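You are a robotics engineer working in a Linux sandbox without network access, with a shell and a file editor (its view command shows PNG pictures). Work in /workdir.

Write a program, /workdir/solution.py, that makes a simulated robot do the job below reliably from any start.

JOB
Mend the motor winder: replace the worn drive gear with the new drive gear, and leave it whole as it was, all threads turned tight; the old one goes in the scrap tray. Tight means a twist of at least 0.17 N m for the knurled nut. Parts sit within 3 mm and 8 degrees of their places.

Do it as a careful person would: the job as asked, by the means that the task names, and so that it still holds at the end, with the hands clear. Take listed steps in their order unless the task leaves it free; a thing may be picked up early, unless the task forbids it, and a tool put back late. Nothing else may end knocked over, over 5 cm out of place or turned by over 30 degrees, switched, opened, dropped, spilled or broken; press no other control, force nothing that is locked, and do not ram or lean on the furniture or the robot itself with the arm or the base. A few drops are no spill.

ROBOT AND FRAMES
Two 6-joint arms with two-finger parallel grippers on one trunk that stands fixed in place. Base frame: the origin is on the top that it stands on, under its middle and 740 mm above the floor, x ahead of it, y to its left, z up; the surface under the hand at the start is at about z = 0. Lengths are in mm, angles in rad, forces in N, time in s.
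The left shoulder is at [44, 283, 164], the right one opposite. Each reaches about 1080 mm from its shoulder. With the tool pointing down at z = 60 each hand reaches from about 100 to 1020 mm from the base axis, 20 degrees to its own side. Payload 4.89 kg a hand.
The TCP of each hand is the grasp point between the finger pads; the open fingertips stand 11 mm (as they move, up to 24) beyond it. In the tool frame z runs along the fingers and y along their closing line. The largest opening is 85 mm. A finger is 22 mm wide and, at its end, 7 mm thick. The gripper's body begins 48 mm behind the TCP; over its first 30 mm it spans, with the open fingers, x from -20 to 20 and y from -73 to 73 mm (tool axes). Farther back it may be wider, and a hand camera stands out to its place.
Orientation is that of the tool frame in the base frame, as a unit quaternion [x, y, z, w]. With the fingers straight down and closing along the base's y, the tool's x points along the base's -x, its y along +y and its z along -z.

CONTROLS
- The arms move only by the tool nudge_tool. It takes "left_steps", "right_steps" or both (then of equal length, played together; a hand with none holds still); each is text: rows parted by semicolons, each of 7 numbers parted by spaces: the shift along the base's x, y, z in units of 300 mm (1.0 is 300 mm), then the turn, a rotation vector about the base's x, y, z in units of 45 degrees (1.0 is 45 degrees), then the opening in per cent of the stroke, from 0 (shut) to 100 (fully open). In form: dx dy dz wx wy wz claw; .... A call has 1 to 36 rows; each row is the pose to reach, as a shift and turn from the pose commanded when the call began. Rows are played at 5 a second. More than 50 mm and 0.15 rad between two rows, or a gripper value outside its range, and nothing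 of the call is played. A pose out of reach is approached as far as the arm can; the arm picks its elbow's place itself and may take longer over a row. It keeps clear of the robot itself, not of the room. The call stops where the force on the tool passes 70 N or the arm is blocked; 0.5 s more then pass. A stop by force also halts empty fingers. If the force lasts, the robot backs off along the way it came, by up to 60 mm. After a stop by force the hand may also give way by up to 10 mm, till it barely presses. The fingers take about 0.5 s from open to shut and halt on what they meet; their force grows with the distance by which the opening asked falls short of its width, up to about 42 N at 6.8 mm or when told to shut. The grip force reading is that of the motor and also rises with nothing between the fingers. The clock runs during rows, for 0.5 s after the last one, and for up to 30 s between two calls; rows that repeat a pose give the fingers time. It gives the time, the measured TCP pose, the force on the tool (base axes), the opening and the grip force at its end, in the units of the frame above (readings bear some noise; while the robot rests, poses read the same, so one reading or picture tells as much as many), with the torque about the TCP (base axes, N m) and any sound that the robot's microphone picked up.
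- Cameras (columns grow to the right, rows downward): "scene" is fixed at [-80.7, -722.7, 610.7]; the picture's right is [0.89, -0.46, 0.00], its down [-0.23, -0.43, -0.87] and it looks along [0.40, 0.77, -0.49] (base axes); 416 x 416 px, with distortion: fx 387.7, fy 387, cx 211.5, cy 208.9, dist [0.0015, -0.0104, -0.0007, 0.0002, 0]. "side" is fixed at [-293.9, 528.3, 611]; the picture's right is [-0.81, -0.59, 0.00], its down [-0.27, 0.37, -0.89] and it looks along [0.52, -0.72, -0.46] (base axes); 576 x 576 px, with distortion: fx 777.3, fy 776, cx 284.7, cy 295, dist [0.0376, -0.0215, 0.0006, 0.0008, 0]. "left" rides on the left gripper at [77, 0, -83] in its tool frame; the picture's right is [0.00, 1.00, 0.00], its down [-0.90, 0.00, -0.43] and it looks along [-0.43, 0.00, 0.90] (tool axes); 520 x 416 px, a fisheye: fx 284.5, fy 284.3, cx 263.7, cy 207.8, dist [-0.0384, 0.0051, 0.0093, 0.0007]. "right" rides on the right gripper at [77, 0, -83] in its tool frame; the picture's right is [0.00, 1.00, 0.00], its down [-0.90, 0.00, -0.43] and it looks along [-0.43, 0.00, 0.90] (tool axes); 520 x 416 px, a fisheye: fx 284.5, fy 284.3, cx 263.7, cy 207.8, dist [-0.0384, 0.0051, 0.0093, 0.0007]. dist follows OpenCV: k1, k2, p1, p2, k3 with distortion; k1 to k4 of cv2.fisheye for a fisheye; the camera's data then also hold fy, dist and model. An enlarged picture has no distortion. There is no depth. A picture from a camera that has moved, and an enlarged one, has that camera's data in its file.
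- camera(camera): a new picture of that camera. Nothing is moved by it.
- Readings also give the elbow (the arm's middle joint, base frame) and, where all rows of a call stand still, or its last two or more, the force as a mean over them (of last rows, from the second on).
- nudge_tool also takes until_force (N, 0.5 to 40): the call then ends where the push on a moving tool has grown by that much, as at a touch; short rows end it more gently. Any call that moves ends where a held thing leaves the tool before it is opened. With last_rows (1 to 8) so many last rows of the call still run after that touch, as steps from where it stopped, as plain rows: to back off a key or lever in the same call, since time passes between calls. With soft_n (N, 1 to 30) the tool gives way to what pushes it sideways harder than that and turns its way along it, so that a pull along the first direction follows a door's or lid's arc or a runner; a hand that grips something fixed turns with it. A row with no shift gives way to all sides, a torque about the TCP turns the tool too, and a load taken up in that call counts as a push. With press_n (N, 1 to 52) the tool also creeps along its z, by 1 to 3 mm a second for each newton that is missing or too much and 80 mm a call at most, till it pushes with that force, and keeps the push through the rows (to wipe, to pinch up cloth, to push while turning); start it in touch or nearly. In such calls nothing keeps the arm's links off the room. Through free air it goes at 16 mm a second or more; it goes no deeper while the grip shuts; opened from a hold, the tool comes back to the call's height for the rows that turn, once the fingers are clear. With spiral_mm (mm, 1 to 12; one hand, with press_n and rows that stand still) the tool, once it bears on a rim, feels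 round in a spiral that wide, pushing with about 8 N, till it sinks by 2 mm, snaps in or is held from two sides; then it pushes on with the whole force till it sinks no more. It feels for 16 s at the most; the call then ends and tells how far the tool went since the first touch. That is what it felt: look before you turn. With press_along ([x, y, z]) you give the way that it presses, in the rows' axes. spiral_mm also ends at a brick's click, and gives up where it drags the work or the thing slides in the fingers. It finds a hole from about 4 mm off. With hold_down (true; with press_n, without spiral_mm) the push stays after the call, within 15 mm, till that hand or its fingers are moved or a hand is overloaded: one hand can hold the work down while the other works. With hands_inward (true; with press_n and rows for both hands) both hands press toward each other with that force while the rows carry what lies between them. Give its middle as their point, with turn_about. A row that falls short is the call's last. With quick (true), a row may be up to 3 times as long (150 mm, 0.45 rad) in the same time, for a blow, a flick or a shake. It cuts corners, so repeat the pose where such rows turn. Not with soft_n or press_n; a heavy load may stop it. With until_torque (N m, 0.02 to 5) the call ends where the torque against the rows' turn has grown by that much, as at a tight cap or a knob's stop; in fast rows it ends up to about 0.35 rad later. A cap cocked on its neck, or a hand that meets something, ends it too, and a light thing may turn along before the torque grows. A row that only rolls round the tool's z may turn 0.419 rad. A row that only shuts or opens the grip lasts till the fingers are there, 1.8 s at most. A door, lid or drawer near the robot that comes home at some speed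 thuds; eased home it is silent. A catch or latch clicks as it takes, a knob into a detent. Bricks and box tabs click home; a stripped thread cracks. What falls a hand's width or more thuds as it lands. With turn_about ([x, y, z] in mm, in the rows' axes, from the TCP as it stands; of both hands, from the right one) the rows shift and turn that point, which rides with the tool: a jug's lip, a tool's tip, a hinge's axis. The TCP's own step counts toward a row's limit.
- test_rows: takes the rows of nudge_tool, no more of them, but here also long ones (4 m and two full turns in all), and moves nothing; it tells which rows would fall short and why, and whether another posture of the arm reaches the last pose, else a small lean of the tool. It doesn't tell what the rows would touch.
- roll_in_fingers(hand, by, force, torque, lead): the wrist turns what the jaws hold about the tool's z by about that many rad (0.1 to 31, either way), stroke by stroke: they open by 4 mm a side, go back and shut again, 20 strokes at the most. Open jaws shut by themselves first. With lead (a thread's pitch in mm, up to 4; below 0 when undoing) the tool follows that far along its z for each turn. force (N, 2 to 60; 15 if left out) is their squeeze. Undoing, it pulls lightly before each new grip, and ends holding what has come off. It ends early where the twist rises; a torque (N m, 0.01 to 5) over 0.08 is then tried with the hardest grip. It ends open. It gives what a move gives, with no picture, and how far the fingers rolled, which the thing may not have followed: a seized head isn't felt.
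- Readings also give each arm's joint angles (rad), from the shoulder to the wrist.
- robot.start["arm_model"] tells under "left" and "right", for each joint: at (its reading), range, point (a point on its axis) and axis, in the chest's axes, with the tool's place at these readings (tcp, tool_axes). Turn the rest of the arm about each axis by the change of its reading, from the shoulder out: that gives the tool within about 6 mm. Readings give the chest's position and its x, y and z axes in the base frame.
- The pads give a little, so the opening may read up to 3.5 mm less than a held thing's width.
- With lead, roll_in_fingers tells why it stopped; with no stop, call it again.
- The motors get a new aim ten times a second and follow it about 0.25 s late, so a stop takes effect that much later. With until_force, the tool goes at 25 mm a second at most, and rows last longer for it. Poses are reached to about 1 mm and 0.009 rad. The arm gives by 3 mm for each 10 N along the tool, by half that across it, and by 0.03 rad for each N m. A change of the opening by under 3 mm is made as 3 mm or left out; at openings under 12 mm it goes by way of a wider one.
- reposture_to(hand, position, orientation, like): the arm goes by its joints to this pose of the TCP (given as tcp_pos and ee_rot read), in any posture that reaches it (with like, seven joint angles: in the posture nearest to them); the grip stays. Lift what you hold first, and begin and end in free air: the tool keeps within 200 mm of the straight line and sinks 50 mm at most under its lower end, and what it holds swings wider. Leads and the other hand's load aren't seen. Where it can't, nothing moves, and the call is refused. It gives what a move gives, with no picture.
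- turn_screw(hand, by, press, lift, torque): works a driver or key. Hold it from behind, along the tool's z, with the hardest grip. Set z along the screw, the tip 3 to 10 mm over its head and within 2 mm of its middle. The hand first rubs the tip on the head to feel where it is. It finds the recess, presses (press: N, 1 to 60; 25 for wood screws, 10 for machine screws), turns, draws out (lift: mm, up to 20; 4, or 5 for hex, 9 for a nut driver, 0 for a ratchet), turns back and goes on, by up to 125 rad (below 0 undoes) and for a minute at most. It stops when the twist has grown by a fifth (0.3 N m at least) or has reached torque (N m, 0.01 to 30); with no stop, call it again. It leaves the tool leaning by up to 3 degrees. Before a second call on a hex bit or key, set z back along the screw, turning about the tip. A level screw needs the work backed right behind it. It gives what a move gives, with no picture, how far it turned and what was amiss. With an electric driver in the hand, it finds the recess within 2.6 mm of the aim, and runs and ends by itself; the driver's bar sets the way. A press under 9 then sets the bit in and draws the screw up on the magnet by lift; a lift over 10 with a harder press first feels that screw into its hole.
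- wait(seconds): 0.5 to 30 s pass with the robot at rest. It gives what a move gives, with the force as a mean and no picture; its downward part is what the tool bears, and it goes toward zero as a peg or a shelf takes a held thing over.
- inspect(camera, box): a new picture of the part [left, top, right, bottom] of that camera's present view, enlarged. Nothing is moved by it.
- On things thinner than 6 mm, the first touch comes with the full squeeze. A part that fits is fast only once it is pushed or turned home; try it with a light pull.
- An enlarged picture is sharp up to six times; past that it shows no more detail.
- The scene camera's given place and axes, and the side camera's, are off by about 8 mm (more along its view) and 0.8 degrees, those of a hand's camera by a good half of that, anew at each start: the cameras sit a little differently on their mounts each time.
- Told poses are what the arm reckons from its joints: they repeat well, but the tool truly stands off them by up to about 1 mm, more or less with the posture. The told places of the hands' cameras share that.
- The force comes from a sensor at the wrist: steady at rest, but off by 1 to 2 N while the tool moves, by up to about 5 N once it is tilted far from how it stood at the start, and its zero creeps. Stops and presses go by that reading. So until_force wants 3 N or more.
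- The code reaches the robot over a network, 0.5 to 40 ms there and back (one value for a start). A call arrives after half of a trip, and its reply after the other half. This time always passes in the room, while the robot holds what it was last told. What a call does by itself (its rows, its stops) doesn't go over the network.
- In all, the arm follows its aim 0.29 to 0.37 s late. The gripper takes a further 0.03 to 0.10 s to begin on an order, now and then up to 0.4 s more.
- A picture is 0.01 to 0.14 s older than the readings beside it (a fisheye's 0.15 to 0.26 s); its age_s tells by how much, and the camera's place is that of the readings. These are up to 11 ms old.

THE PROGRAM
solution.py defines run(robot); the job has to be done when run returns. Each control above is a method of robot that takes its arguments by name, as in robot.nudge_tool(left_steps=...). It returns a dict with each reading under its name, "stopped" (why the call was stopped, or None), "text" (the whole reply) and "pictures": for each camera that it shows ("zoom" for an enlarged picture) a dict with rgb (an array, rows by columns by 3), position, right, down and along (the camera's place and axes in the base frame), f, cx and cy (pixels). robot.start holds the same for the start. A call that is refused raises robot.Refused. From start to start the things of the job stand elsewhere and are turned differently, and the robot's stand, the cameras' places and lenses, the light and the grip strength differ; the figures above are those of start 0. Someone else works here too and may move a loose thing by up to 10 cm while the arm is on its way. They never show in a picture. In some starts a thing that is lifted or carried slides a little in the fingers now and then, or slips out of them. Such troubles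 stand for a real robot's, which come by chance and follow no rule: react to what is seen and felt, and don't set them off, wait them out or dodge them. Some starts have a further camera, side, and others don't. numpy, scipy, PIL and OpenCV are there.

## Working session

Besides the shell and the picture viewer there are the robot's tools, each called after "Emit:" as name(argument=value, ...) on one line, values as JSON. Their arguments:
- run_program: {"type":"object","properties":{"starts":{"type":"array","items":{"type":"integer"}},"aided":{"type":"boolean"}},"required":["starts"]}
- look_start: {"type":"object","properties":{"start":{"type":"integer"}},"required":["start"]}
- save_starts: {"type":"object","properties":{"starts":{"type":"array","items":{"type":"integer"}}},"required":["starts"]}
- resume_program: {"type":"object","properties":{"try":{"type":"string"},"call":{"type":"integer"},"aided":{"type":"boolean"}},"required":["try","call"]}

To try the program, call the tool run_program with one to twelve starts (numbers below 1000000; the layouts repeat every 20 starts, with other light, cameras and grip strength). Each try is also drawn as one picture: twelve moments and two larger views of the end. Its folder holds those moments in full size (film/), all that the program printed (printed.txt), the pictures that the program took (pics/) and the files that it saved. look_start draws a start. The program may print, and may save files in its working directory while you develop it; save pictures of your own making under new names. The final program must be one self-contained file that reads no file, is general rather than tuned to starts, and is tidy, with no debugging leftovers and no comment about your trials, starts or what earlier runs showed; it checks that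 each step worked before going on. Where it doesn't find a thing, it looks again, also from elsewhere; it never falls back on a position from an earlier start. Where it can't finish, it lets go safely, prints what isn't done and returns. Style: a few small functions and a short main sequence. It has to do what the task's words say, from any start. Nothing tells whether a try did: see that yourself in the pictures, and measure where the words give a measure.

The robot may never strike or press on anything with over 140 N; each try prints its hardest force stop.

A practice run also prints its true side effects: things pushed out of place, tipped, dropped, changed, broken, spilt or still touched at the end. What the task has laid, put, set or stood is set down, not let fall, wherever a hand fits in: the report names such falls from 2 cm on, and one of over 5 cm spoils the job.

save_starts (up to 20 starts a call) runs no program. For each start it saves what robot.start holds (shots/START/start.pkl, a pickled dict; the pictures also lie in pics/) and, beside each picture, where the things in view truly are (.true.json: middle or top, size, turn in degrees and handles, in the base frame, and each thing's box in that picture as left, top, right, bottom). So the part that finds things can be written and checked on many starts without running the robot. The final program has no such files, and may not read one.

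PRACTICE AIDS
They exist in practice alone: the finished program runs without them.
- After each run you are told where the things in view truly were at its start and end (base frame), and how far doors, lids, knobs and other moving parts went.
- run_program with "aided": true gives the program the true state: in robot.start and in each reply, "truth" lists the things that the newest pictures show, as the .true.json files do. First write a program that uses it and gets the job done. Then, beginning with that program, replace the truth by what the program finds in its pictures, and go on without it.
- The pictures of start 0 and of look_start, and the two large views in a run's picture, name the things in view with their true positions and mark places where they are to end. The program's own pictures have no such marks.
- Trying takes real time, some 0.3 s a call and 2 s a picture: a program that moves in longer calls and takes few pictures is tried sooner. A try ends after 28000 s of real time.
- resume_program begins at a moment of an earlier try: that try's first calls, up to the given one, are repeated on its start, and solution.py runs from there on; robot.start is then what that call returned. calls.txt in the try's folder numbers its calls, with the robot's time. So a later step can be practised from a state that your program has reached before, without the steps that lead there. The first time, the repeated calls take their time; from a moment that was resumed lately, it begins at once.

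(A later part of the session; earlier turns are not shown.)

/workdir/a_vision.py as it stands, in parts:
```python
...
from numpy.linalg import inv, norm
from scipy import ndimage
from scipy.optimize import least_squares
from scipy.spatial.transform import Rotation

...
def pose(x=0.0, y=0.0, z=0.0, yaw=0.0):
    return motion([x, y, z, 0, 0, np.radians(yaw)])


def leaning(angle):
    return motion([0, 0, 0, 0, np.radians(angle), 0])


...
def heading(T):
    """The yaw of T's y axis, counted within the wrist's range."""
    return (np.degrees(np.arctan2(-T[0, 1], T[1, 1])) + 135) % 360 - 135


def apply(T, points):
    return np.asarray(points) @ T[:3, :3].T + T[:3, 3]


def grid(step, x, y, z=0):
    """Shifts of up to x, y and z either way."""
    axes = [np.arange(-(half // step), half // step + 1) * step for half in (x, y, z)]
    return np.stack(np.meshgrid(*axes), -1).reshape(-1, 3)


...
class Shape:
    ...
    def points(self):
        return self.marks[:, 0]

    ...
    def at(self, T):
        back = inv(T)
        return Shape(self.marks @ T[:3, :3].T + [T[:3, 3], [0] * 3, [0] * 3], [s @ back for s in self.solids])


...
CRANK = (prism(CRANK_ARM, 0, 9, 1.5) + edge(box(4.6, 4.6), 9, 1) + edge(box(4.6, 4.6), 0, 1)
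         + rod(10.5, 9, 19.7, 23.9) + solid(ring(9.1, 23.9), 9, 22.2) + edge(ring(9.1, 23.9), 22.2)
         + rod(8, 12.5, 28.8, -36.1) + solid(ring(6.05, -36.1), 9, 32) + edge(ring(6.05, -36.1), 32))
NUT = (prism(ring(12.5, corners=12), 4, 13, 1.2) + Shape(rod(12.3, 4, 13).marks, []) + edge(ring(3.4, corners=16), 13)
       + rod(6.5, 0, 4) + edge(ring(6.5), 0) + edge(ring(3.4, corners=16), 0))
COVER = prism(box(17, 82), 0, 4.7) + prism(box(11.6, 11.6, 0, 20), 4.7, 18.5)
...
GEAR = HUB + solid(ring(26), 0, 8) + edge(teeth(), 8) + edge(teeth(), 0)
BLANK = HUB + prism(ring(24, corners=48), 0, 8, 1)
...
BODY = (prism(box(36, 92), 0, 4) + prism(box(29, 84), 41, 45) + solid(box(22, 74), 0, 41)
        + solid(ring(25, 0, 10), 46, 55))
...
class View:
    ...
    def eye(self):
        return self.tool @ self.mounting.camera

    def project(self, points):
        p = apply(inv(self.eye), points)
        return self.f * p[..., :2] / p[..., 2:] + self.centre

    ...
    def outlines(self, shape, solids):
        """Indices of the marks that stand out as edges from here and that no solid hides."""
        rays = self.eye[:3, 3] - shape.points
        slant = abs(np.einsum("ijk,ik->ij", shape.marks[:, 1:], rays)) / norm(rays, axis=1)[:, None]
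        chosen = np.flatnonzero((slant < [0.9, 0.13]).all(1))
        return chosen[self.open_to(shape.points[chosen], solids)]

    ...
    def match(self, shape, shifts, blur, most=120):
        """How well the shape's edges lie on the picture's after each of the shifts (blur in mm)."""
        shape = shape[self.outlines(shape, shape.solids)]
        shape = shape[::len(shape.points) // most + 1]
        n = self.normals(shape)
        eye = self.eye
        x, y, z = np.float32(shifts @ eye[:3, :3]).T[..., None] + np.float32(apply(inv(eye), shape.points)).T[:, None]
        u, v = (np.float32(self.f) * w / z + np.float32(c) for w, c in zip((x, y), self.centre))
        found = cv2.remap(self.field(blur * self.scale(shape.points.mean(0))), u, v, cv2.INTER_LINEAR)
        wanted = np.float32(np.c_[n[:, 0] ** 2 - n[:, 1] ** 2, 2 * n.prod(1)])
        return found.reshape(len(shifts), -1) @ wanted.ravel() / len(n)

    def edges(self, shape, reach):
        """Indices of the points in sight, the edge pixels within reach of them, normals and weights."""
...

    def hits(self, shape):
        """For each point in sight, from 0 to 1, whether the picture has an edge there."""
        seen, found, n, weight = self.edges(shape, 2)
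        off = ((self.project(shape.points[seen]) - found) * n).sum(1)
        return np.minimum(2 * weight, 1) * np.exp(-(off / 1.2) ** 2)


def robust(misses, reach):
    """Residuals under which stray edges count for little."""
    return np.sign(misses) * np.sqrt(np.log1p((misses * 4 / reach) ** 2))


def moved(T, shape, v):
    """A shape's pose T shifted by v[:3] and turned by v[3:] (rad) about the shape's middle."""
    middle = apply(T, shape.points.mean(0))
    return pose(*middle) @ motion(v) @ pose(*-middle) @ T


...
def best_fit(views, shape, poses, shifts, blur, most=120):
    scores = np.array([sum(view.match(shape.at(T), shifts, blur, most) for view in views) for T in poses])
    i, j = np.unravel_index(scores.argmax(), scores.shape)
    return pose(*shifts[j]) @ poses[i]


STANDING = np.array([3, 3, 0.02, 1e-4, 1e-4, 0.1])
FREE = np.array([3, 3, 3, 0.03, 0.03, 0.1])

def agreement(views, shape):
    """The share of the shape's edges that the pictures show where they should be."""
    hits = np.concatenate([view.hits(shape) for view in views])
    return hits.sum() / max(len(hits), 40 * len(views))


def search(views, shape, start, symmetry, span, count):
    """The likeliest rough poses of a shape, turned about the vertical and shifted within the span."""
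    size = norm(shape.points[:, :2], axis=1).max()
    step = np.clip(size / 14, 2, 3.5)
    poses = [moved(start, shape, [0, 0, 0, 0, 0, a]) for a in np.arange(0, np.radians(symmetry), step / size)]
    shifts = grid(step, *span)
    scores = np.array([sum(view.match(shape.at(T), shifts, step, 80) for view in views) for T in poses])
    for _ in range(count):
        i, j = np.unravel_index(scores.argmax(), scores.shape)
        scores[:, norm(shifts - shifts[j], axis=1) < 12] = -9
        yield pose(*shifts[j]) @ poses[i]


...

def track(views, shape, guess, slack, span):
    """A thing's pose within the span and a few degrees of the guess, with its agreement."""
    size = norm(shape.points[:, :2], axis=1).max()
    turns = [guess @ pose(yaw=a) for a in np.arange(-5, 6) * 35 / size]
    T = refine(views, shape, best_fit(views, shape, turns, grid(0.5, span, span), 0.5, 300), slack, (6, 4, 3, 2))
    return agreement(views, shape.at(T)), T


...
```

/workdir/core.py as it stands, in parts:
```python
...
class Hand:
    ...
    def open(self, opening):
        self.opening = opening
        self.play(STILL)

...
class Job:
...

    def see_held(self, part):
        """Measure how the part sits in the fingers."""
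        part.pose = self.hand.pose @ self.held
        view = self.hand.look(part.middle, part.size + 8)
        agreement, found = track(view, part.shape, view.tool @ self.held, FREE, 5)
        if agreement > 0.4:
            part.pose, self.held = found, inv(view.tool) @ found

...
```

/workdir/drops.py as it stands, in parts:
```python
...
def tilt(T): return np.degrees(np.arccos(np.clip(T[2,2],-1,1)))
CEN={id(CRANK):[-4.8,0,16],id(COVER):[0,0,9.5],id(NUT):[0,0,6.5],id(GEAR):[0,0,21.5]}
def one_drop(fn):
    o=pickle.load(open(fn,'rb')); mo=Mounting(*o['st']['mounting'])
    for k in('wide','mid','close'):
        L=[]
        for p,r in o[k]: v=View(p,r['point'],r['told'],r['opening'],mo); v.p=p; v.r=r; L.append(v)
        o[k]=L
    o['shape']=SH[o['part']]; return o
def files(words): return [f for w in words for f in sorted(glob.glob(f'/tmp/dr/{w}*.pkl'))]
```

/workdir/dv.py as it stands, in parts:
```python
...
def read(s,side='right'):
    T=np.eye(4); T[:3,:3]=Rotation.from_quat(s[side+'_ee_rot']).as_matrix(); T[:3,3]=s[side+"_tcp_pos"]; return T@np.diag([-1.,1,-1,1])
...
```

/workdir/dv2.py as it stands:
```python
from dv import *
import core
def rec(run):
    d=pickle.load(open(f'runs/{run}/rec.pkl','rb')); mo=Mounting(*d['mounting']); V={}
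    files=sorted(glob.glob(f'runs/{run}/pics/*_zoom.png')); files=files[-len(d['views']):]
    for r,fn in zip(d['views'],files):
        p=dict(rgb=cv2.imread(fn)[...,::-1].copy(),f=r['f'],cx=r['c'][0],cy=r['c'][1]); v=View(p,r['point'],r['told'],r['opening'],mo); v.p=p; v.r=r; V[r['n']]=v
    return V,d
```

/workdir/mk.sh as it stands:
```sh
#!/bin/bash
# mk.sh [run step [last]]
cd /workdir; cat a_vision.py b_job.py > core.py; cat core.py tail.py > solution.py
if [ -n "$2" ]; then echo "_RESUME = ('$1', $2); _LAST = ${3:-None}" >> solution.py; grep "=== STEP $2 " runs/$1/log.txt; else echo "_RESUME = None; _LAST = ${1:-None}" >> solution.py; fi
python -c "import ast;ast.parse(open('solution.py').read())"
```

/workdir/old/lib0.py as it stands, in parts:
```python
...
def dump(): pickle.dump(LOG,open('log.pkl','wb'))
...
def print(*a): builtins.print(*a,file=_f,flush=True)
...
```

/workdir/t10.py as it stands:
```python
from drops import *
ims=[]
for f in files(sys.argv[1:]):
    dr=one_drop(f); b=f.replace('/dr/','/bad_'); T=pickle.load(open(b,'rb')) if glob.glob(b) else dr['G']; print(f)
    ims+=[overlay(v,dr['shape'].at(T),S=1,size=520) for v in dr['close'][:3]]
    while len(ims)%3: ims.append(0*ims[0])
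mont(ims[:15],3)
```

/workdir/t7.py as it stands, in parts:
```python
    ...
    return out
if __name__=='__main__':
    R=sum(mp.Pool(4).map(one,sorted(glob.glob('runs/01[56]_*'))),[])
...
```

View /workdir/m1.png

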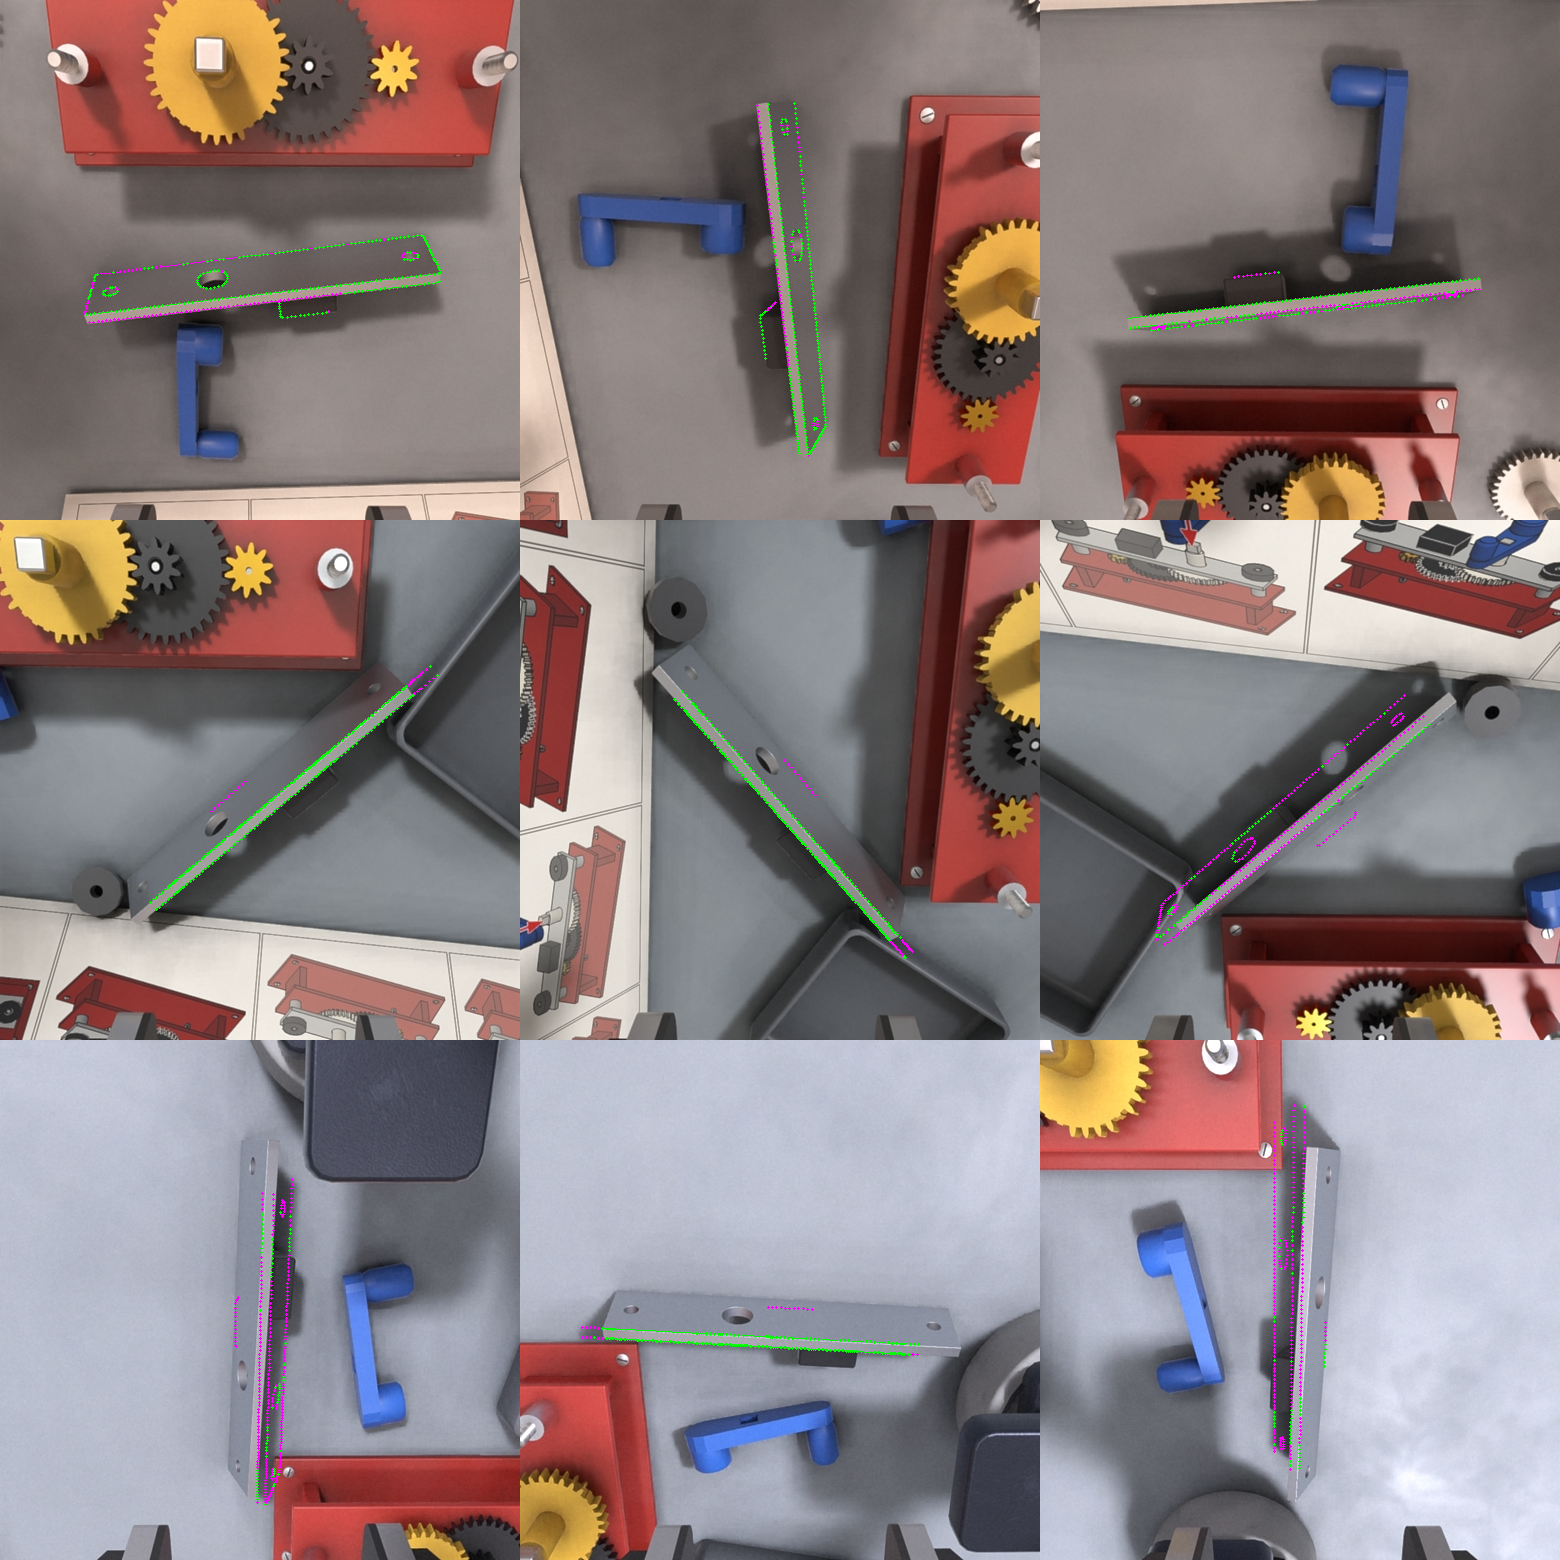

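```bash
cd /workdir && python - <<'E'
s=open('a_vision.py').read()
a=s.index('def search('); b=s.index('def track(')
s=s[:a]+'''def search(views, shape, start, symmetry, span):
    """Rough poses of a shape, turned about the vertical and shifted within the span, the likeliest first."""
    size = norm(shape.points[:, :2], axis=1).max()
    step = np.clip(size / 7, 2, 3.5)
    poses = [moved(start, shape, [0, 0, 0, 0, 0, a]) for a in np.arange(0, np.radians(symmetry), step / size)]
    shifts = grid(step, *span)
    scores = np.array([sum(view.match(shape.at(T), shifts, step, 80) for view in views) for T in poses])
    while scores.max() > 0:
        i, j = np.unravel_index(scores.argmax(), scores.shape)
        scores[:, norm(shifts - shifts[j], axis=1) < 12] = 0
        yield pose(*shifts[j]) @ poses[i]


def settle(views, shape, T, blur):
    """Climb from a rough pose to a better one, however the thing may be tilted."""
    radii = norm(np.cross((shape.points - shape.points.mean(0))[:, None], np.eye(3)), axis=2).max(0)
    for _ in range(6):
        turns = [moved(T, shape, [0, 0, 0, *T[:3, :3] @ v]) for v in grid(1, 1, 1, 1) * 0.8 * blur / radii]
        T, before = best_fit(views, shape, turns, 0.6 * blur * grid(1, 2, 2, 2), blur), T
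        if np.allclose(T, before):
            break
    return T


'''+s[b:]
s=s.replace('''        shape = shape[self.outlines(shape, shape.solids)]
        shape = shape[::len(shape.points) // most + 1]
''','''        seen = self.outlines(shape, shape.solids)
        shape = shape[seen[::len(seen) // most + 1]]
''').replace("@ wanted.ravel() / len(n)","@ wanted.ravel() * (len(seen) / len(n))")
open('a_vision.py','w').write(s)
E
./mk.sh; cat > t9.py <<'E'
from drops import *
import multiprocessing as mp
ROLL={id(CRANK):(pose(yaw=90),(0,90,180,270),360),id(COVER):(pose(),(0,110,-110,180),360),id(NUT):(pose(),(0,90,180),30),id(GEAR):(pose(),(0,118),90)}
def rests(sh):
    H,rolls,sym=ROLL[id(sh)]
    for r in rolls:
        T=leaning(r)@inv(H); p=apply(T,sh.points); yield pose(*-(p.min(0)+p.max(0))[:2]/2,-p[:,2].min())@T, (sym if r%180==0 else 360),r
def one(a):
    dr=one_drop(a); sh=dr['shape']; co=BLANK if sh is GEAR else sh; G=dr['G']
    if G is None: return
    vs=dr['close']; t=time.process_time(); out=[]
    W=dr['st']['things']['winder'][0]
    for v in vs: v.in_front+=BODY.at(W)[:0]
    near=dr['c']*[1,1,0]+[7,-9,0]
    for R,sym,r in rests(sh):
        for T in itertools.islice(search(vs,co,pose(*near)@pose(z=38.5)@R,sym,(21,21,39)),3):
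            for s,b in ((co,2 if sh is NUT else 3.5),(sh,1.6),(sh,.9)): T=settle(vs,s,T,b)
            q,T=track(vs,sh,T,FREE,1); h=np.concatenate([v.hits(sh.at(T)) for v in vs])
            if apply(T,sh.points)[:,2].min()>-2.5: out.append(((h-.3).sum(),q,r,T))
    out.sort(key=lambda e:-e[0]); _,q,r,T=out[0]; c=CEN[id(sh)]
    ok=norm(apply(T,c)-dr['c'])<3 and abs(tilt(T)-dr['truth']['tilt'])<6
    if not ok or q<.45: pickle.dump(T,open(a.replace('/dr/','/bad_'),'wb'))
    wrong=[e for e in out if norm(apply(e[3],c)-dr['c'])>8]
    print('ok ' if ok else 'BAD',dr['name'],'tilt',dr['truth']['tilt'],'got %.0f'%tilt(T),'off',(apply(T,c)-dr['c']).round(),'%d: %.0f %.2f'%(r,_,q),'wrong %.0f %.2f'%wrong[0][:2] if wrong else '','t%.0f'%(time.process_time()-t),flush=True)
if __name__=='__main__':
    mp.Pool(2).map(one,files(sys.argv[1:]),1)
E
rm -f /tmp/bad_*; OMP_NUM_THREADS=1 timeout 570 python t9.py cover gear
```

```text
BAD cover 41 308 tilt 110 got 89 off [ 7. -1.  1.] 110: 313 0.63 wrong 73 0.36 t28
BAD cover 40 263 tilt 110 got 107 off [-3.  3. -1.] -110: 280 0.58 wrong 175 0.47 t29
ok  cover 43 263 tilt 15 got 14 off [-0.  1.  1.] 0: 290 0.71 wrong 223 0.69 t30
ok  cover 42 312 tilt 0 got 0 off [ 0.  0. -0.] 0: 635 0.83 wrong 201 0.55 t33
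ok  cover 46 263 tilt 6 got 6 off [0. 0. 1.] 0: 629 0.82 wrong 204 0.47 t27
ok  cover 45 272 tilt 13 got 12 off [-0.  0.  0.] 0: 569 0.77 wrong 472 0.76 t29
ok  cover 48 287 tilt 110 got 110 off [-0.  0. -1.] 110: 439 0.75 wrong 59 0.35 t28
ok  cover 50 275 tilt 0 got 0 off [-0.  0. -0.] 0: 598 0.79 wrong 179 0.45 t29
ok  cover 53 302 tilt 110 got 110 off [-1.  1. -1.] 110: 499 0.80  t26
BAD cover 50 317 tilt 110 got 101 off [-8.  1. -0.] 110: 443 0.74 wrong 387 0.68 t27
ok  cover 55 275 tilt 5 got 5 off [1. 1. 1.] 0: 566 0.76  t26
BAD cover 57 254 tilt 110 got 93 off [5. 1. 1.] -110: 357 0.68 wrong 109 0.40 t25
ok  gear 40 306 tilt 114 got 113 off [1. 0. 0.] 118: 223 0.64 wrong 1 0.07 t10
ok  gear 41 351 tilt 137 got 137 off [-0.  1.  0.] 118: 230 0.65 wrong -88 0.17 t11
ok  cover 59 308 tilt 10 got 9 off [ 0.  0. -1.] 0: 507 0.83  t25
ok  gear 42 362 tilt 97 got 97 off [-1. -1.  0.] 118: 160 0.54 wrong -73 0.18 t10
ok  gear 43 306 tilt 114 got 114 off [-0.  1.  1.] 118: 286 0.73 wrong -87 0.20 t11
ok  gear 45 315 tilt 120 got 120 off [-0.  1.  0.] 118: 170 0.57 wrong 2 0.20 t10
ok  gear 46 300 tilt 121 got 121 off [-0.  1.  0.] 118: 291 0.71 wrong -102 0.17 t10
ok  gear 48 324 tilt 0 got 0 off [-0.  0. -0.] 0: 306 0.68 wrong -119 0.12 t11
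ok  gear 48 366 tilt 122 got 122 off [0. 0. 1.] 118: 249 0.65  t12
ok  gear 50 360 tilt 113 got 113 off [0. 0. 1.] 118: 282 0.76 wrong -21 0.21 t9
ok  gear 53 345 tilt 118 got 118 off [0. 0. 0.] 118: 292 0.70 wrong -119 0.16 t9
ok  gear 55 312 tilt 26 got 26 off [1. 0. 1.] 0: 226 0.56 wrong -15 0.28 t12
ok  gear 57 297 tilt 113 got 113 off [-1. -0.  1.] 118: 262 0.75 wrong -32 0.17 t10
```

```bash
cd /workdir && python - <<'E'
s=open('a_vision.py').read()
s=s.replace('''    poses = [moved(start, shape, [0, 0, 0, 0, 0, a]) for a in np.arange(0, np.radians(symmetry), step / size)]
''','''    turns = np.arange(0, np.radians(symmetry), step / size)
    poses = [moved(start, shape, [0, 0, 0, 0, 0, turn]) for turn in turns]
''').replace("        scores[:, norm(shifts - shifts[j], axis=1) < 12] = 0\n","        scores[np.ix_(np.cos(turns - turns[i]) > -0.5, norm(shifts - shifts[j], axis=1) < 15)] = 0\n")
open('a_vision.py','w').write(s)
E
./mk.sh; rm -f /tmp/bad_*; OMP_NUM_THREADS=1 timeout 570 python t9.py cover_40 cover_41 cover_50_3 cover_57 cover_48 cover_53 nut_48 nut_50 nut_59; python t10.py cover_40 cover_41 cover_57
```

```text
BAD cover 41 308 tilt 110 got 89 off [ 7. -1.  1.] 110: 312 0.63 wrong 83 0.37 t30
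ok  cover 40 263 tilt 110 got 107 off [-2. -1. -1.] -110: 276 0.58 wrong 92 0.39 t32
BAD cover 57 254 tilt 110 got 93 off [5. 1. 1.] -110: 359 0.68 wrong 254 0.55 t26
BAD cover 50 317 tilt 110 got 101 off [-8.  1. -0.] 110: 443 0.74 wrong 433 0.73 t31
ok  cover 48 287 tilt 110 got 110 off [-0.  0. -1.] 110: 439 0.75 wrong 363 0.68 t28
ok  cover 53 302 tilt 110 got 110 off [-1.  1. -1.] 110: 499 0.80  t31
BAD nut 48 205 tilt 0 got 172 off [0. 1. 4.] 180: 38 0.40 wrong -55 0.13 t10
BAD nut 48 250 tilt 90 got 96 off [ 34. -16.   1.] 90: 15 0.35 wrong 15 0.35 t11
ok  nut 50 144 tilt 90 got 90 off [ 0. -0.  1.] 90: 133 0.71  t10
ok  nut 50 229 tilt 0 got 1 off [-0. -0.  1.] 0: 150 0.82 wrong 33 0.53 t10
ok  nut 59 144 tilt 0 got 0 off [ 0. -1. -0.] 0: 106 0.64 wrong 4 0.31 t10
BAD nut 59 223 tilt 0 got 7 off [ 1. -1.  0.] 0: 48 0.45 wrong -57 0.11 t10
BAD nut 59 265 tilt 180 got 91 off [ -8. -36.  23.] 90: -63 0.08 wrong -63 0.08 t12
/tmp/dr/cover_40_263.pkl
/tmp/dr/cover_41_308.pkl
/tmp/dr/cover_57_254.pkl
```

View /workdir/m1.png

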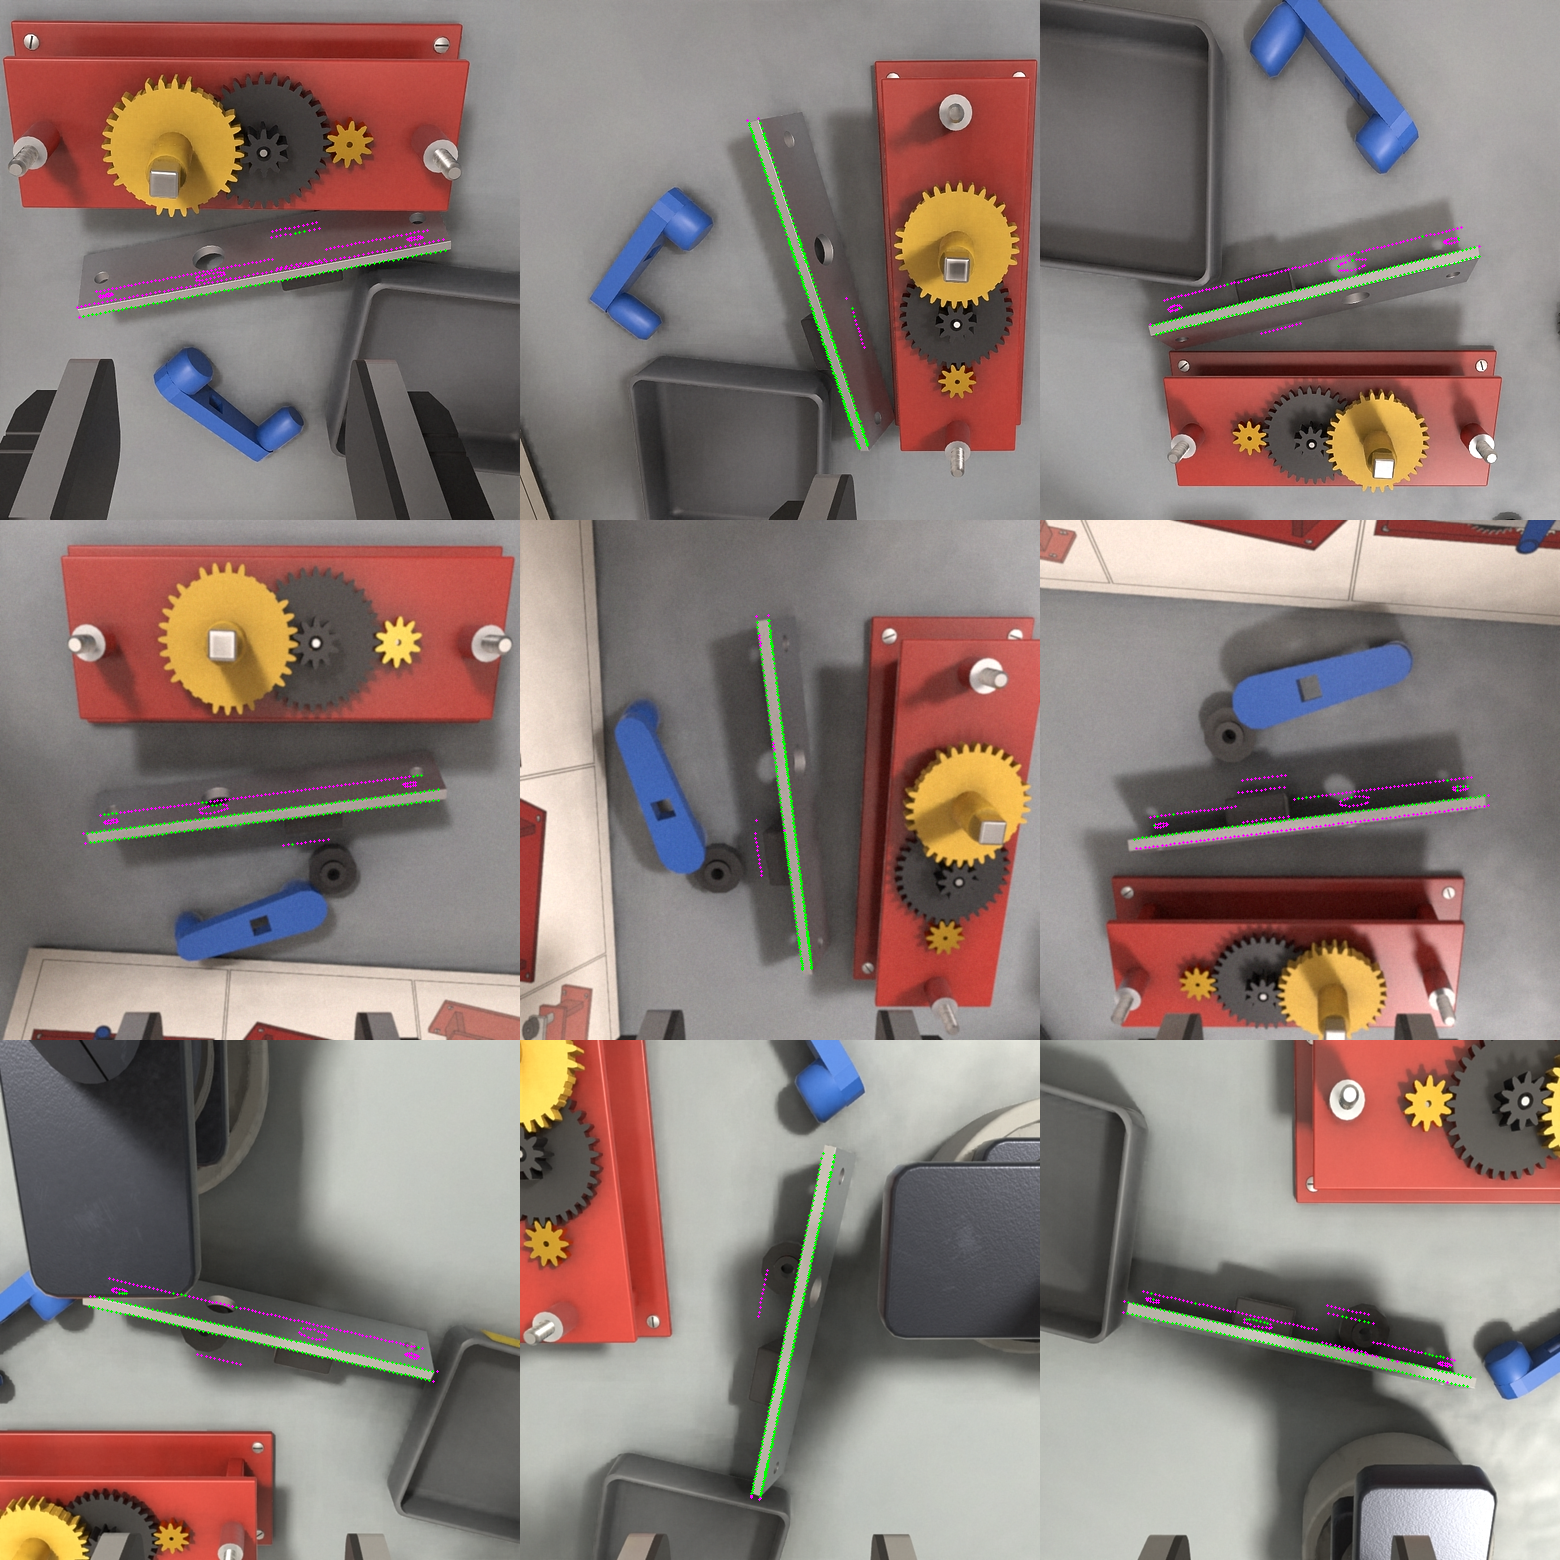

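```bash
cd /workdir && cat > t9.py <<'E'
from drops import *
import multiprocessing as mp
ROLL={id(CRANK):(pose(yaw=90),(0,90,180,270),360),id(COVER):(pose(),(0,110,-110,180),360),id(NUT):(pose(),(0,90,180),30),id(GEAR):(pose(),(0,118),90)}
def rests(sh):
    H,rolls,sym=ROLL[id(sh)]
    for r in rolls:
        T=leaning(r)@inv(H); p=apply(T,sh.points); yield pose(*-(p.min(0)+p.max(0))[:2]/2,-p[:,2].min())@T, (sym if r%180==0 else 360),r
def explained(v,shape):
    seen,found,n,w=v.edges(shape,2); h=v.hits(shape); c=np.zeros((520,520),np.float32)
    u,vv=np.clip(found.round().astype(int),0,519).T; c[vv,u]=h
    return (cv2.dilate(c,np.ones((5,5))).sum()/25-.2*(1-h).sum())
def one(a):
    dr=one_drop(a); sh=dr['shape']; co=BLANK if sh is GEAR else sh; G=dr['G']
    if G is None: return
    vs=dr['close']; t=time.process_time(); out=[]
    W=dr['st']['things']['winder'][0]
    for v in vs: v.in_front+=BODY.at(W)[:0]
    near=dr['c']*[1,1,0]+[7,-9,0]
    for R,sym,r in rests(sh):
        F=[track(vs,sh,T,STANDING,3)+('flat',) for T in itertools.islice(search(vs,co,pose(*near)@R,sym,(21,21,0)),4)]
        for T in itertools.islice(search(vs,co,pose(*near)@pose(z=38.5)@R,sym,(21,21,39)),2):
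            for s,b in ((co,2 if sh is NUT else 3.5),(sh,1.6),(sh,.9)): T=settle(vs,s,T,b)
            F.append(track(vs,sh,T,FREE,1)+('free',))
        for q,T,k in F:
            if apply(T,sh.points)[:,2].min()>-2.5: out.append((sum(explained(v,sh.at(T)) for v in vs),q,'%s%d'%(k,r),T))
    out.sort(key=lambda e:-e[0]); _,q,r,T=out[0]; c=CEN[id(sh)]
    ok=norm(apply(T,c)-dr['c'])<3 and abs(tilt(T)-dr['truth']['tilt'])<6 and (T[:3,2]@G[:3,2]>.8 or sh is COVER)
    if not ok or q<.45: pickle.dump(T,open(a.replace('/dr/','/bad_'),'wb'))
    wrong=[e for e in out if norm(apply(e[3],c)-dr['c'])>8 or e[3][:3,2]@T[:3,2]<.8]
    print('ok ' if ok else 'BAD',dr['name'],'tilt',dr['truth']['tilt'],'got %.0f'%tilt(T),'off',(apply(T,c)-dr['c']).round(),'%s: %.0f %.2f'%(r,_,q),'wrong %.0f %.2f'%wrong[0][:2] if wrong else '','t%.0f'%(time.process_time()-t),flush=True)
if __name__=='__main__':
    mp.Pool(2).map(one,files(sys.argv[1:]),1)
E
rm -f /tmp/bad_*; OMP_NUM_THREADS=1 timeout 570 python t9.py cover_40 cover_41 cover_50_3 cover_57 cover_48 cover_53 nut
```

```text
ok  cover 41 308 tilt 110 got 110 off [-0.  0. -1.] flat110: 343 0.54 wrong 319 0.62 t23
ok  cover 40 263 tilt 110 got 110 off [ 0.  1. -1.] flat110: 554 0.76 wrong 375 0.55 t23
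BAD cover 57 254 tilt 110 got 93 off [5. 2. 1.] free110: 370 0.67 wrong 157 0.34 t23
ok  cover 50 317 tilt 110 got 110 off [-0. -0. -1.] flat110: 396 0.60 wrong 346 0.74 t24
ok  cover 48 287 tilt 110 got 110 off [-0.  0. -1.] free110: 531 0.75 wrong 361 0.68 t24
ok  cover 53 302 tilt 110 got 110 off [-1.  1. -1.] free110: 593 0.80 wrong 332 0.53 t24
ok  nut 40 220 tilt 180 got 179 off [1. 0. 0.] free180: 167 0.71 wrong 65 0.43 t6
ok  nut 40 144 tilt 180 got 180 off [ 1.  1. -0.] free180: 230 0.66 wrong 52 0.31 t9
ok  nut 41 271 tilt 180 got 179 off [-1. -0.  1.] free180: 213 0.63 wrong 58 0.32 t9
ok  nut 42 138 tilt 0 got 0 off [-0. -0. -0.] flat0: 183 0.66 wrong 62 0.31 t9
ok  nut 42 183 tilt 90 got 90 off [-1.  1. -0.] free90: 148 0.63 wrong 96 0.46 t9
ok  nut 42 256 tilt 0 got 0 off [-1. -0. -0.] flat0: 172 0.63 wrong 131 0.46 t9
ok  nut 43 138 tilt 90 got 90 off [0. 1. 0.] free90: 236 0.85 wrong 149 0.61 t9
ok  nut 43 220 tilt 180 got 179 off [-1. -0.  1.] free180: 170 0.55 wrong 60 0.34 t8
ok  nut 45 156 tilt 180 got 179 off [ 0.  1. -0.] free180: 201 0.62 wrong 44 0.31 t9
ok  nut 45 235 tilt 180 got 180 off [ 0.  1. -0.] flat180: 169 0.53 wrong 39 0.27 t8
ok  nut 46 147 tilt 0 got 1 off [-0.  1. -0.] free0: 208 0.73 wrong 160 0.52 t10
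ok  nut 46 226 tilt 90 got 90 off [0. 0. 0.] flat90: 140 0.59 wrong 14 0.23 t12
ok  nut 48 205 tilt 0 got 0 off [-0.  0. -0.] flat0: 192 0.68 wrong 101 0.40 t9
ok  nut 48 250 tilt 90 got 90 off [-0.  0.  0.] flat90: 224 0.81 wrong 40 0.29 t10
ok  nut 50 144 tilt 90 got 90 off [ 0. -0.  1.] free90: 187 0.71 wrong 137 0.60 t9
ok  nut 50 229 tilt 0 got 1 off [-0. -0.  1.] free0: 217 0.82 wrong 161 0.57 t9
ok  nut 53 144 tilt 180 got 179 off [-0.  1.  0.] free180: 197 0.61 wrong 48 0.30 t9
ok  nut 53 223 tilt 0 got 2 off [0. 1. 0.] free0: 176 0.64 wrong 37 0.25 t9
ok  nut 53 265 tilt 180 got 179 off [-1.  0. -0.] free180: 271 0.75 wrong 23 0.24 t9
ok  nut 55 159 tilt 0 got 0 off [1. 0. 0.] free0: 221 0.77 wrong 172 0.55 t9
ok  nut 55 238 tilt 180 got 180 off [ 0.  1. -0.] flat180: 166 0.53 wrong 19 0.23 t9
ok  nut 57 144 tilt 0 got 0 off [-1.  0. -0.] free0: 232 0.79 wrong 176 0.55 t9
ok  nut 57 217 tilt 22 got 22 off [-1.  1. -0.] free0: 220 0.72 wrong 161 0.51 t9
ok  nut 59 144 tilt 0 got 0 off [ 0. -1. -0.] free0: 170 0.64 wrong 132 0.47 t8
ok  nut 59 223 tilt 0 got 0 off [ 0. -0. -0.] flat0: 146 0.56 wrong 61 0.31 t10
ok  nut 59 265 tilt 180 got 180 off [ 0.  0. -1.] flat180: 131 0.45 wrong 17 0.21 t11
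```

```bash
cd /workdir && cat > t7.py <<'E'
from dv2 import *
import multiprocessing as mp
from scipy.linalg import eigh
def worst(v,shape):
    seen,found,n,w=v.edges(shape,2); h=v.hits(shape)
    return eigh((n.T*h)@n,n.T@n+np.eye(2),eigvals_only=True)[0]
def one(r):
    V,d=rec(r[5:]); out=[]; rng=np.random.default_rng(len(V))
    for f in d['fits']:
        sh=getattr(core,f['shape']); v=V[f['n']]
        held='see_held' in f['who']
        q,T=track([v],sh,f['guess'],FREE if held else STANDING,5)
        row=[r,f['n'],f['shape'],held,f['q'],q,worst(v,sh.at(T)),norm((T-f['T'])[:3,3])]
        s=rng.uniform(12,30)*rng.choice([-1,1]); a=rng.normal()*.05
        g=f['T']@(pose(a*s,s) if sh is COVER else pose(s,a*s))
        q,T=track([v],sh,g,FREE if held else STANDING,5)
        out.append(row+[q,worst(v,sh.at(T)),norm((T-f['T'])[:3,3])]); v.fields.clear()
    return out
if __name__=='__main__':
    R=sum(mp.Pool(2).map(one,sorted(glob.glob('runs/01[56]_*')),1),[])
    for s in ('CRANK','NUT','COVER','GEAR','TRAY'):
        for h in (False,True):
            a=np.array([r[4:] for r in R if r[2]==s and r[3]==h and r[4]>.4])
            if len(a):
                b=a[a[:,6]>5]; print(s,h,len(a),'true q',np.percentile(a[:,1],[0,5,50]),'worst',np.percentile(a[:,2],[0,5,50]),'d',np.percentile(a[:,3],[50,95]),'| false q',np.percentile(b[:,4],[50,95,100]),'worst',np.percentile(b[:,5],[50,95,100]))
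    for r in R:
        if r[4]<.5: print(r[0][5:],r[1:4],np.array(r[4:8]))
E
OMP_NUM_THREADS=1 python t7.py
```

```text
CRANK False 52 true q [0.34 0.78 0.86] worst [0.16 0.61 0.8 ] d [0.01 0.06] | false q [0.31 0.39 0.47] worst [0.21 0.32 0.33]
CRANK True 32 true q [0.65 0.67 0.75] worst [0.6  0.63 0.73] d [0.14 0.52] | false q [0.32 0.4  0.42] worst [0.24 0.36 0.37]
NUT False 101 true q [0.35 0.47 0.75] worst [0.32 0.4  0.69] d [0.   0.02] | false q [0.1  0.2  0.23] worst [0.06 0.13 0.18]
NUT True 65 true q [0.33 0.52 0.87] worst [0.32 0.47 0.8 ] d [0.   0.52] | false q [0.11 0.25 0.39] worst [0.05 0.16 0.24]
COVER False 52 true q [0.78 0.82 0.9 ] worst [0.61 0.66 0.8 ] d [0. 0.] | false q [0.57 0.64 0.73] worst [0.14 0.31 0.39]
COVER True 33 true q [0.81 0.83 0.86] worst [0.73 0.73 0.79] d [0. 0.] | false q [0.47 0.54 0.59] worst [0.16 0.28 0.48]
GEAR False 69 true q [0.66 0.7  0.79] worst [0.6  0.66 0.75] d [0.   0.03] | false q [0.11 0.17 0.22] worst [0.09 0.14 0.19]
GEAR True 38 true q [0.53 0.55 0.65] worst [0.49 0.51 0.6 ] d [0.03 0.18] | false q [0.17 0.24 0.32] worst [0.1  0.2  0.22]
TRAY False 36 true q [0.54 0.55 0.72] worst [0.44 0.48 0.65] d [0.   0.02] | false q [0.43 0.59 0.59] worst [0.19 0.39 0.4 ]
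015_start20 [245, 'COVER', False] [ 0.04  0.03  0.01 13.61]
015_start26 [203, 'GEAR', False] [0.11 0.2  0.09 3.79]
016_start29 [378, 'CRANK', False] [0.04 0.03 0.02 0.2 ]
016_start30 [225, 'COVER', False] [0.22 0.22 0.06 0.01]
016_start30 [326, 'NUT', False] [0.48 0.48 0.4  0.  ]
016_start30 [344, 'NUT', False] [0.44 0.44 0.4  0.  ]
016_start30 [362, 'NUT', False] [0.41 0.41 0.35 0.01]
016_start30 [380, 'NUT', False] [0.41 0.41 0.36 0.  ]
016_start30 [398, 'NUT', False] [0.41 0.41 0.36 0.  ]
016_start39 [37, 'CRANK', True] [0.32 0.4  0.27 5.86]
016_start39 [40, 'CRANK', True] [0.28 0.39 0.25 3.48]
016_start39 [46, 'CRANK', True] [0.31 0.31 0.22 4.69]
016_start39 [121, 'CRANK', False] [0.47 0.34 0.16 6.4 ]
```

```bash
cd /workdir && cat > t8.py <<'E'
from dv2 import *
k=0
for r in sorted(glob.glob('runs/015_*')):
    V,d=rec(r[5:])
    for f in d['fits']:
        if f['shape']=='NUT':
            v=V[f['n']]; held='see_held' in f['who']; q,T=track([v],NUT,f['guess'],FREE if held else STANDING,5)
            if q<f['q']-.15:
                turns=[f['guess']@pose(yaw=a) for a in np.arange(-5,6)*35/12.5]
                print(r[5:],f['n'],held,round(f['q'],2),round(q,2),heading(inv(f['T'])@T).round(1),[len(v.outlines(NUT.at(t),NUT.at(t).solids)) for t in turns],np.array([v.match(NUT.at(t),grid(.5,5,5),.5,300).max() for t in turns]).round().astype(int))
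E
python t8.py
```

```text
015_start20 96 True 0.95 0.54 25.9 [119, 123, 124, 124, 122, 124, 125, 128, 130, 131, 125] [86 90 93 91 90 90 89 92 92 93 90]
015_start20 155 True 0.93 0.48 15.2 [119, 123, 124, 124, 122, 124, 125, 128, 130, 131, 125] [85 90 93 93 90 90 90 93 95 93 91]
015_start22 44 False 0.75 0.35 -12.8 [131, 131, 128, 125, 123, 125, 121, 124, 124, 125, 131] [94 97 94 94 92 95 91 90 90 88 96]
015_start25 246 False 0.9 0.47 11.9 [130, 131, 127, 123, 125, 121, 125, 123, 130, 131, 131] [105 104 103 101 106 105 106 103 107 107 105]
015_start25 326 True 0.77 0.39 15.7 [130, 125, 125, 123, 122, 121, 124, 123, 119, 125, 131] [89 86 87 87 86 88 90 88 82 86 90]
```

```bash
cd /workdir && python - <<'E'
s=open('a_vision.py').read()
def rep(a,b):
    global s
    assert s.count(a)==1,(s.count(a),a)
    s=s.replace(a,b)
rep('''        seen = self.outlines(shape, shape.solids)
        shape = shape[seen[::len(seen) // most + 1]]
''','''        seen = self.outlines(shape, shape.solids)
        shape = shape[seen[::len(seen) // most + 1]]
''')
rep("@ wanted.ravel() * (len(seen) / len(n))","@ wanted.ravel() / len(n)")
a=s.index('    def hits('); b=s.index('def robust(')
s=s[:a]+'''    def hits(self, shape):
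        """The marks in sight, their pixels, and from 0 to 1 whether the picture has an edge at each."""
        seen, found, n, weight = self.edges(shape, 2)
        off = ((self.project(shape.points[seen]) - found) * n).sum(1)
        return shape.marks[seen], found, np.minimum(GAIN[0] * weight, 1) * np.exp(-(off / 1.2) ** 2)

    def explained(self, shape):
        """How much of the picture's edges the shape accounts for, less its edges that are missing."""
        _, pixels, hits = self.hits(shape)
        canvas = np.zeros(self.image.shape[:2], np.float32)
        canvas[tuple(pixels.round().astype(int).T[::-1])] = hits
        return cv2.dilate(canvas, np.ones((5, 5))).sum() / 5 - (1 - hits).sum()


GAIN=[2]
'''+s[b:]
a=s.index('def agreement('); b=s.index('def search(')
s=s[:a]+'''def agreement(views, shape):
    """The share of the shape's edges that the pictures show, among those that run in the worst direction."""
    marks, _, hits = (np.concatenate(column) for column in zip(*(view.hits(shape) for view in views)))
    run = marks[:, 1, :2]
    return eigvalsh(run.T * hits @ run, run.T @ run + 2 * np.eye(2))[0]


'''+s[b:]
rep("from scipy import ndimage\n","from scipy import ndimage\nfrom scipy.linalg import eigvalsh\n")
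open('a_vision.py','w').write(s)
s=open('t7.py').read()
s=s.replace('''    seen,found,n,w=v.edges(shape,2); h=v.hits(shape)
    return eigh((n.T*h)@n,n.T@n+np.eye(2),eigvals_only=True)[0]''','''    core.GAIN[0]=6; q=agreement([v],shape); core.GAIN[0]=2; return q''')
open('t7.py','w').write(s)
E
./mk.sh; OMP_NUM_THREADS=1 python t7.py
```

```text
CRANK False 52 true q [0.16 0.59 0.78] worst [0.16 0.6  0.8 ] d [0.01 0.06] | false q [0.21 0.32 0.33] worst [0.22 0.34 0.35]
CRANK True 32 true q [0.57 0.61 0.71] worst [0.61 0.63 0.72] d [0.14 0.53] | false q [0.23 0.35 0.35] worst [0.26 0.36 0.37]
NUT False 101 true q [0.35 0.54 0.76] worst [0.44 0.59 0.78] d [0.   0.01] | false q [0.05 0.13 0.18] worst [0.08 0.15 0.21]
NUT True 65 true q [0.69 0.71 0.79] worst [0.72 0.73 0.83] d [0.   0.01] | false q [0.04 0.14 0.21] worst [0.06 0.17 0.25]
COVER False 52 true q [0.61 0.66 0.79] worst [0.62 0.68 0.8 ] d [0. 0.] | false q [0.14 0.29 0.38] worst [0.16 0.31 0.43]
COVER True 33 true q [0.72 0.73 0.78] worst [0.73 0.73 0.79] d [0. 0.] | false q [0.16 0.28 0.47] worst [0.18 0.31 0.49]
GEAR False 69 true q [0.61 0.64 0.76] worst [0.62 0.64 0.76] d [0.   0.03] | false q [0.09 0.14 0.17] worst [0.12 0.18 0.22]
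GEAR True 38 true q [0.49 0.5  0.6 ] worst [0.5  0.51 0.61] d [0.03 0.18] | false q [0.1  0.2  0.22] worst [0.12 0.24 0.24]
TRAY False 36 true q [0.44 0.47 0.65] worst [0.46 0.49 0.65] d [0.   0.02] | false q [0.18 0.38 0.4 ] worst [0.2  0.41 0.42]
015_start20 [245, 'COVER', False] [ 0.04  0.01  0.03 13.61]
015_start26 [203, 'GEAR', False] [0.11 0.09 0.12 3.79]
016_start29 [378, 'CRANK', False] [0.04 0.02 0.05 0.2 ]
016_start30 [225, 'COVER', False] [0.22 0.06 0.1  0.01]
016_start30 [326, 'NUT', False] [0.48 0.39 0.5  0.  ]
016_start30 [344, 'NUT', False] [0.44 0.39 0.47 0.  ]
016_start30 [362, 'NUT', False] [0.41 0.35 0.46 0.  ]
016_start30 [380, 'NUT', False] [0.41 0.36 0.44 0.  ]
016_start30 [398, 'NUT', False] [0.41 0.35 0.48 0.  ]
016_start39 [37, 'CRANK', True] [0.32 0.31 0.32 1.2 ]
016_start39 [40, 'CRANK', True] [0.28 0.24 0.25 3.48]
016_start39 [46, 'CRANK', True] [0.31 0.21 0.22 4.49]
016_start39 [121, 'CRANK', False] [0.47 0.16 0.16 6.4 ]
```

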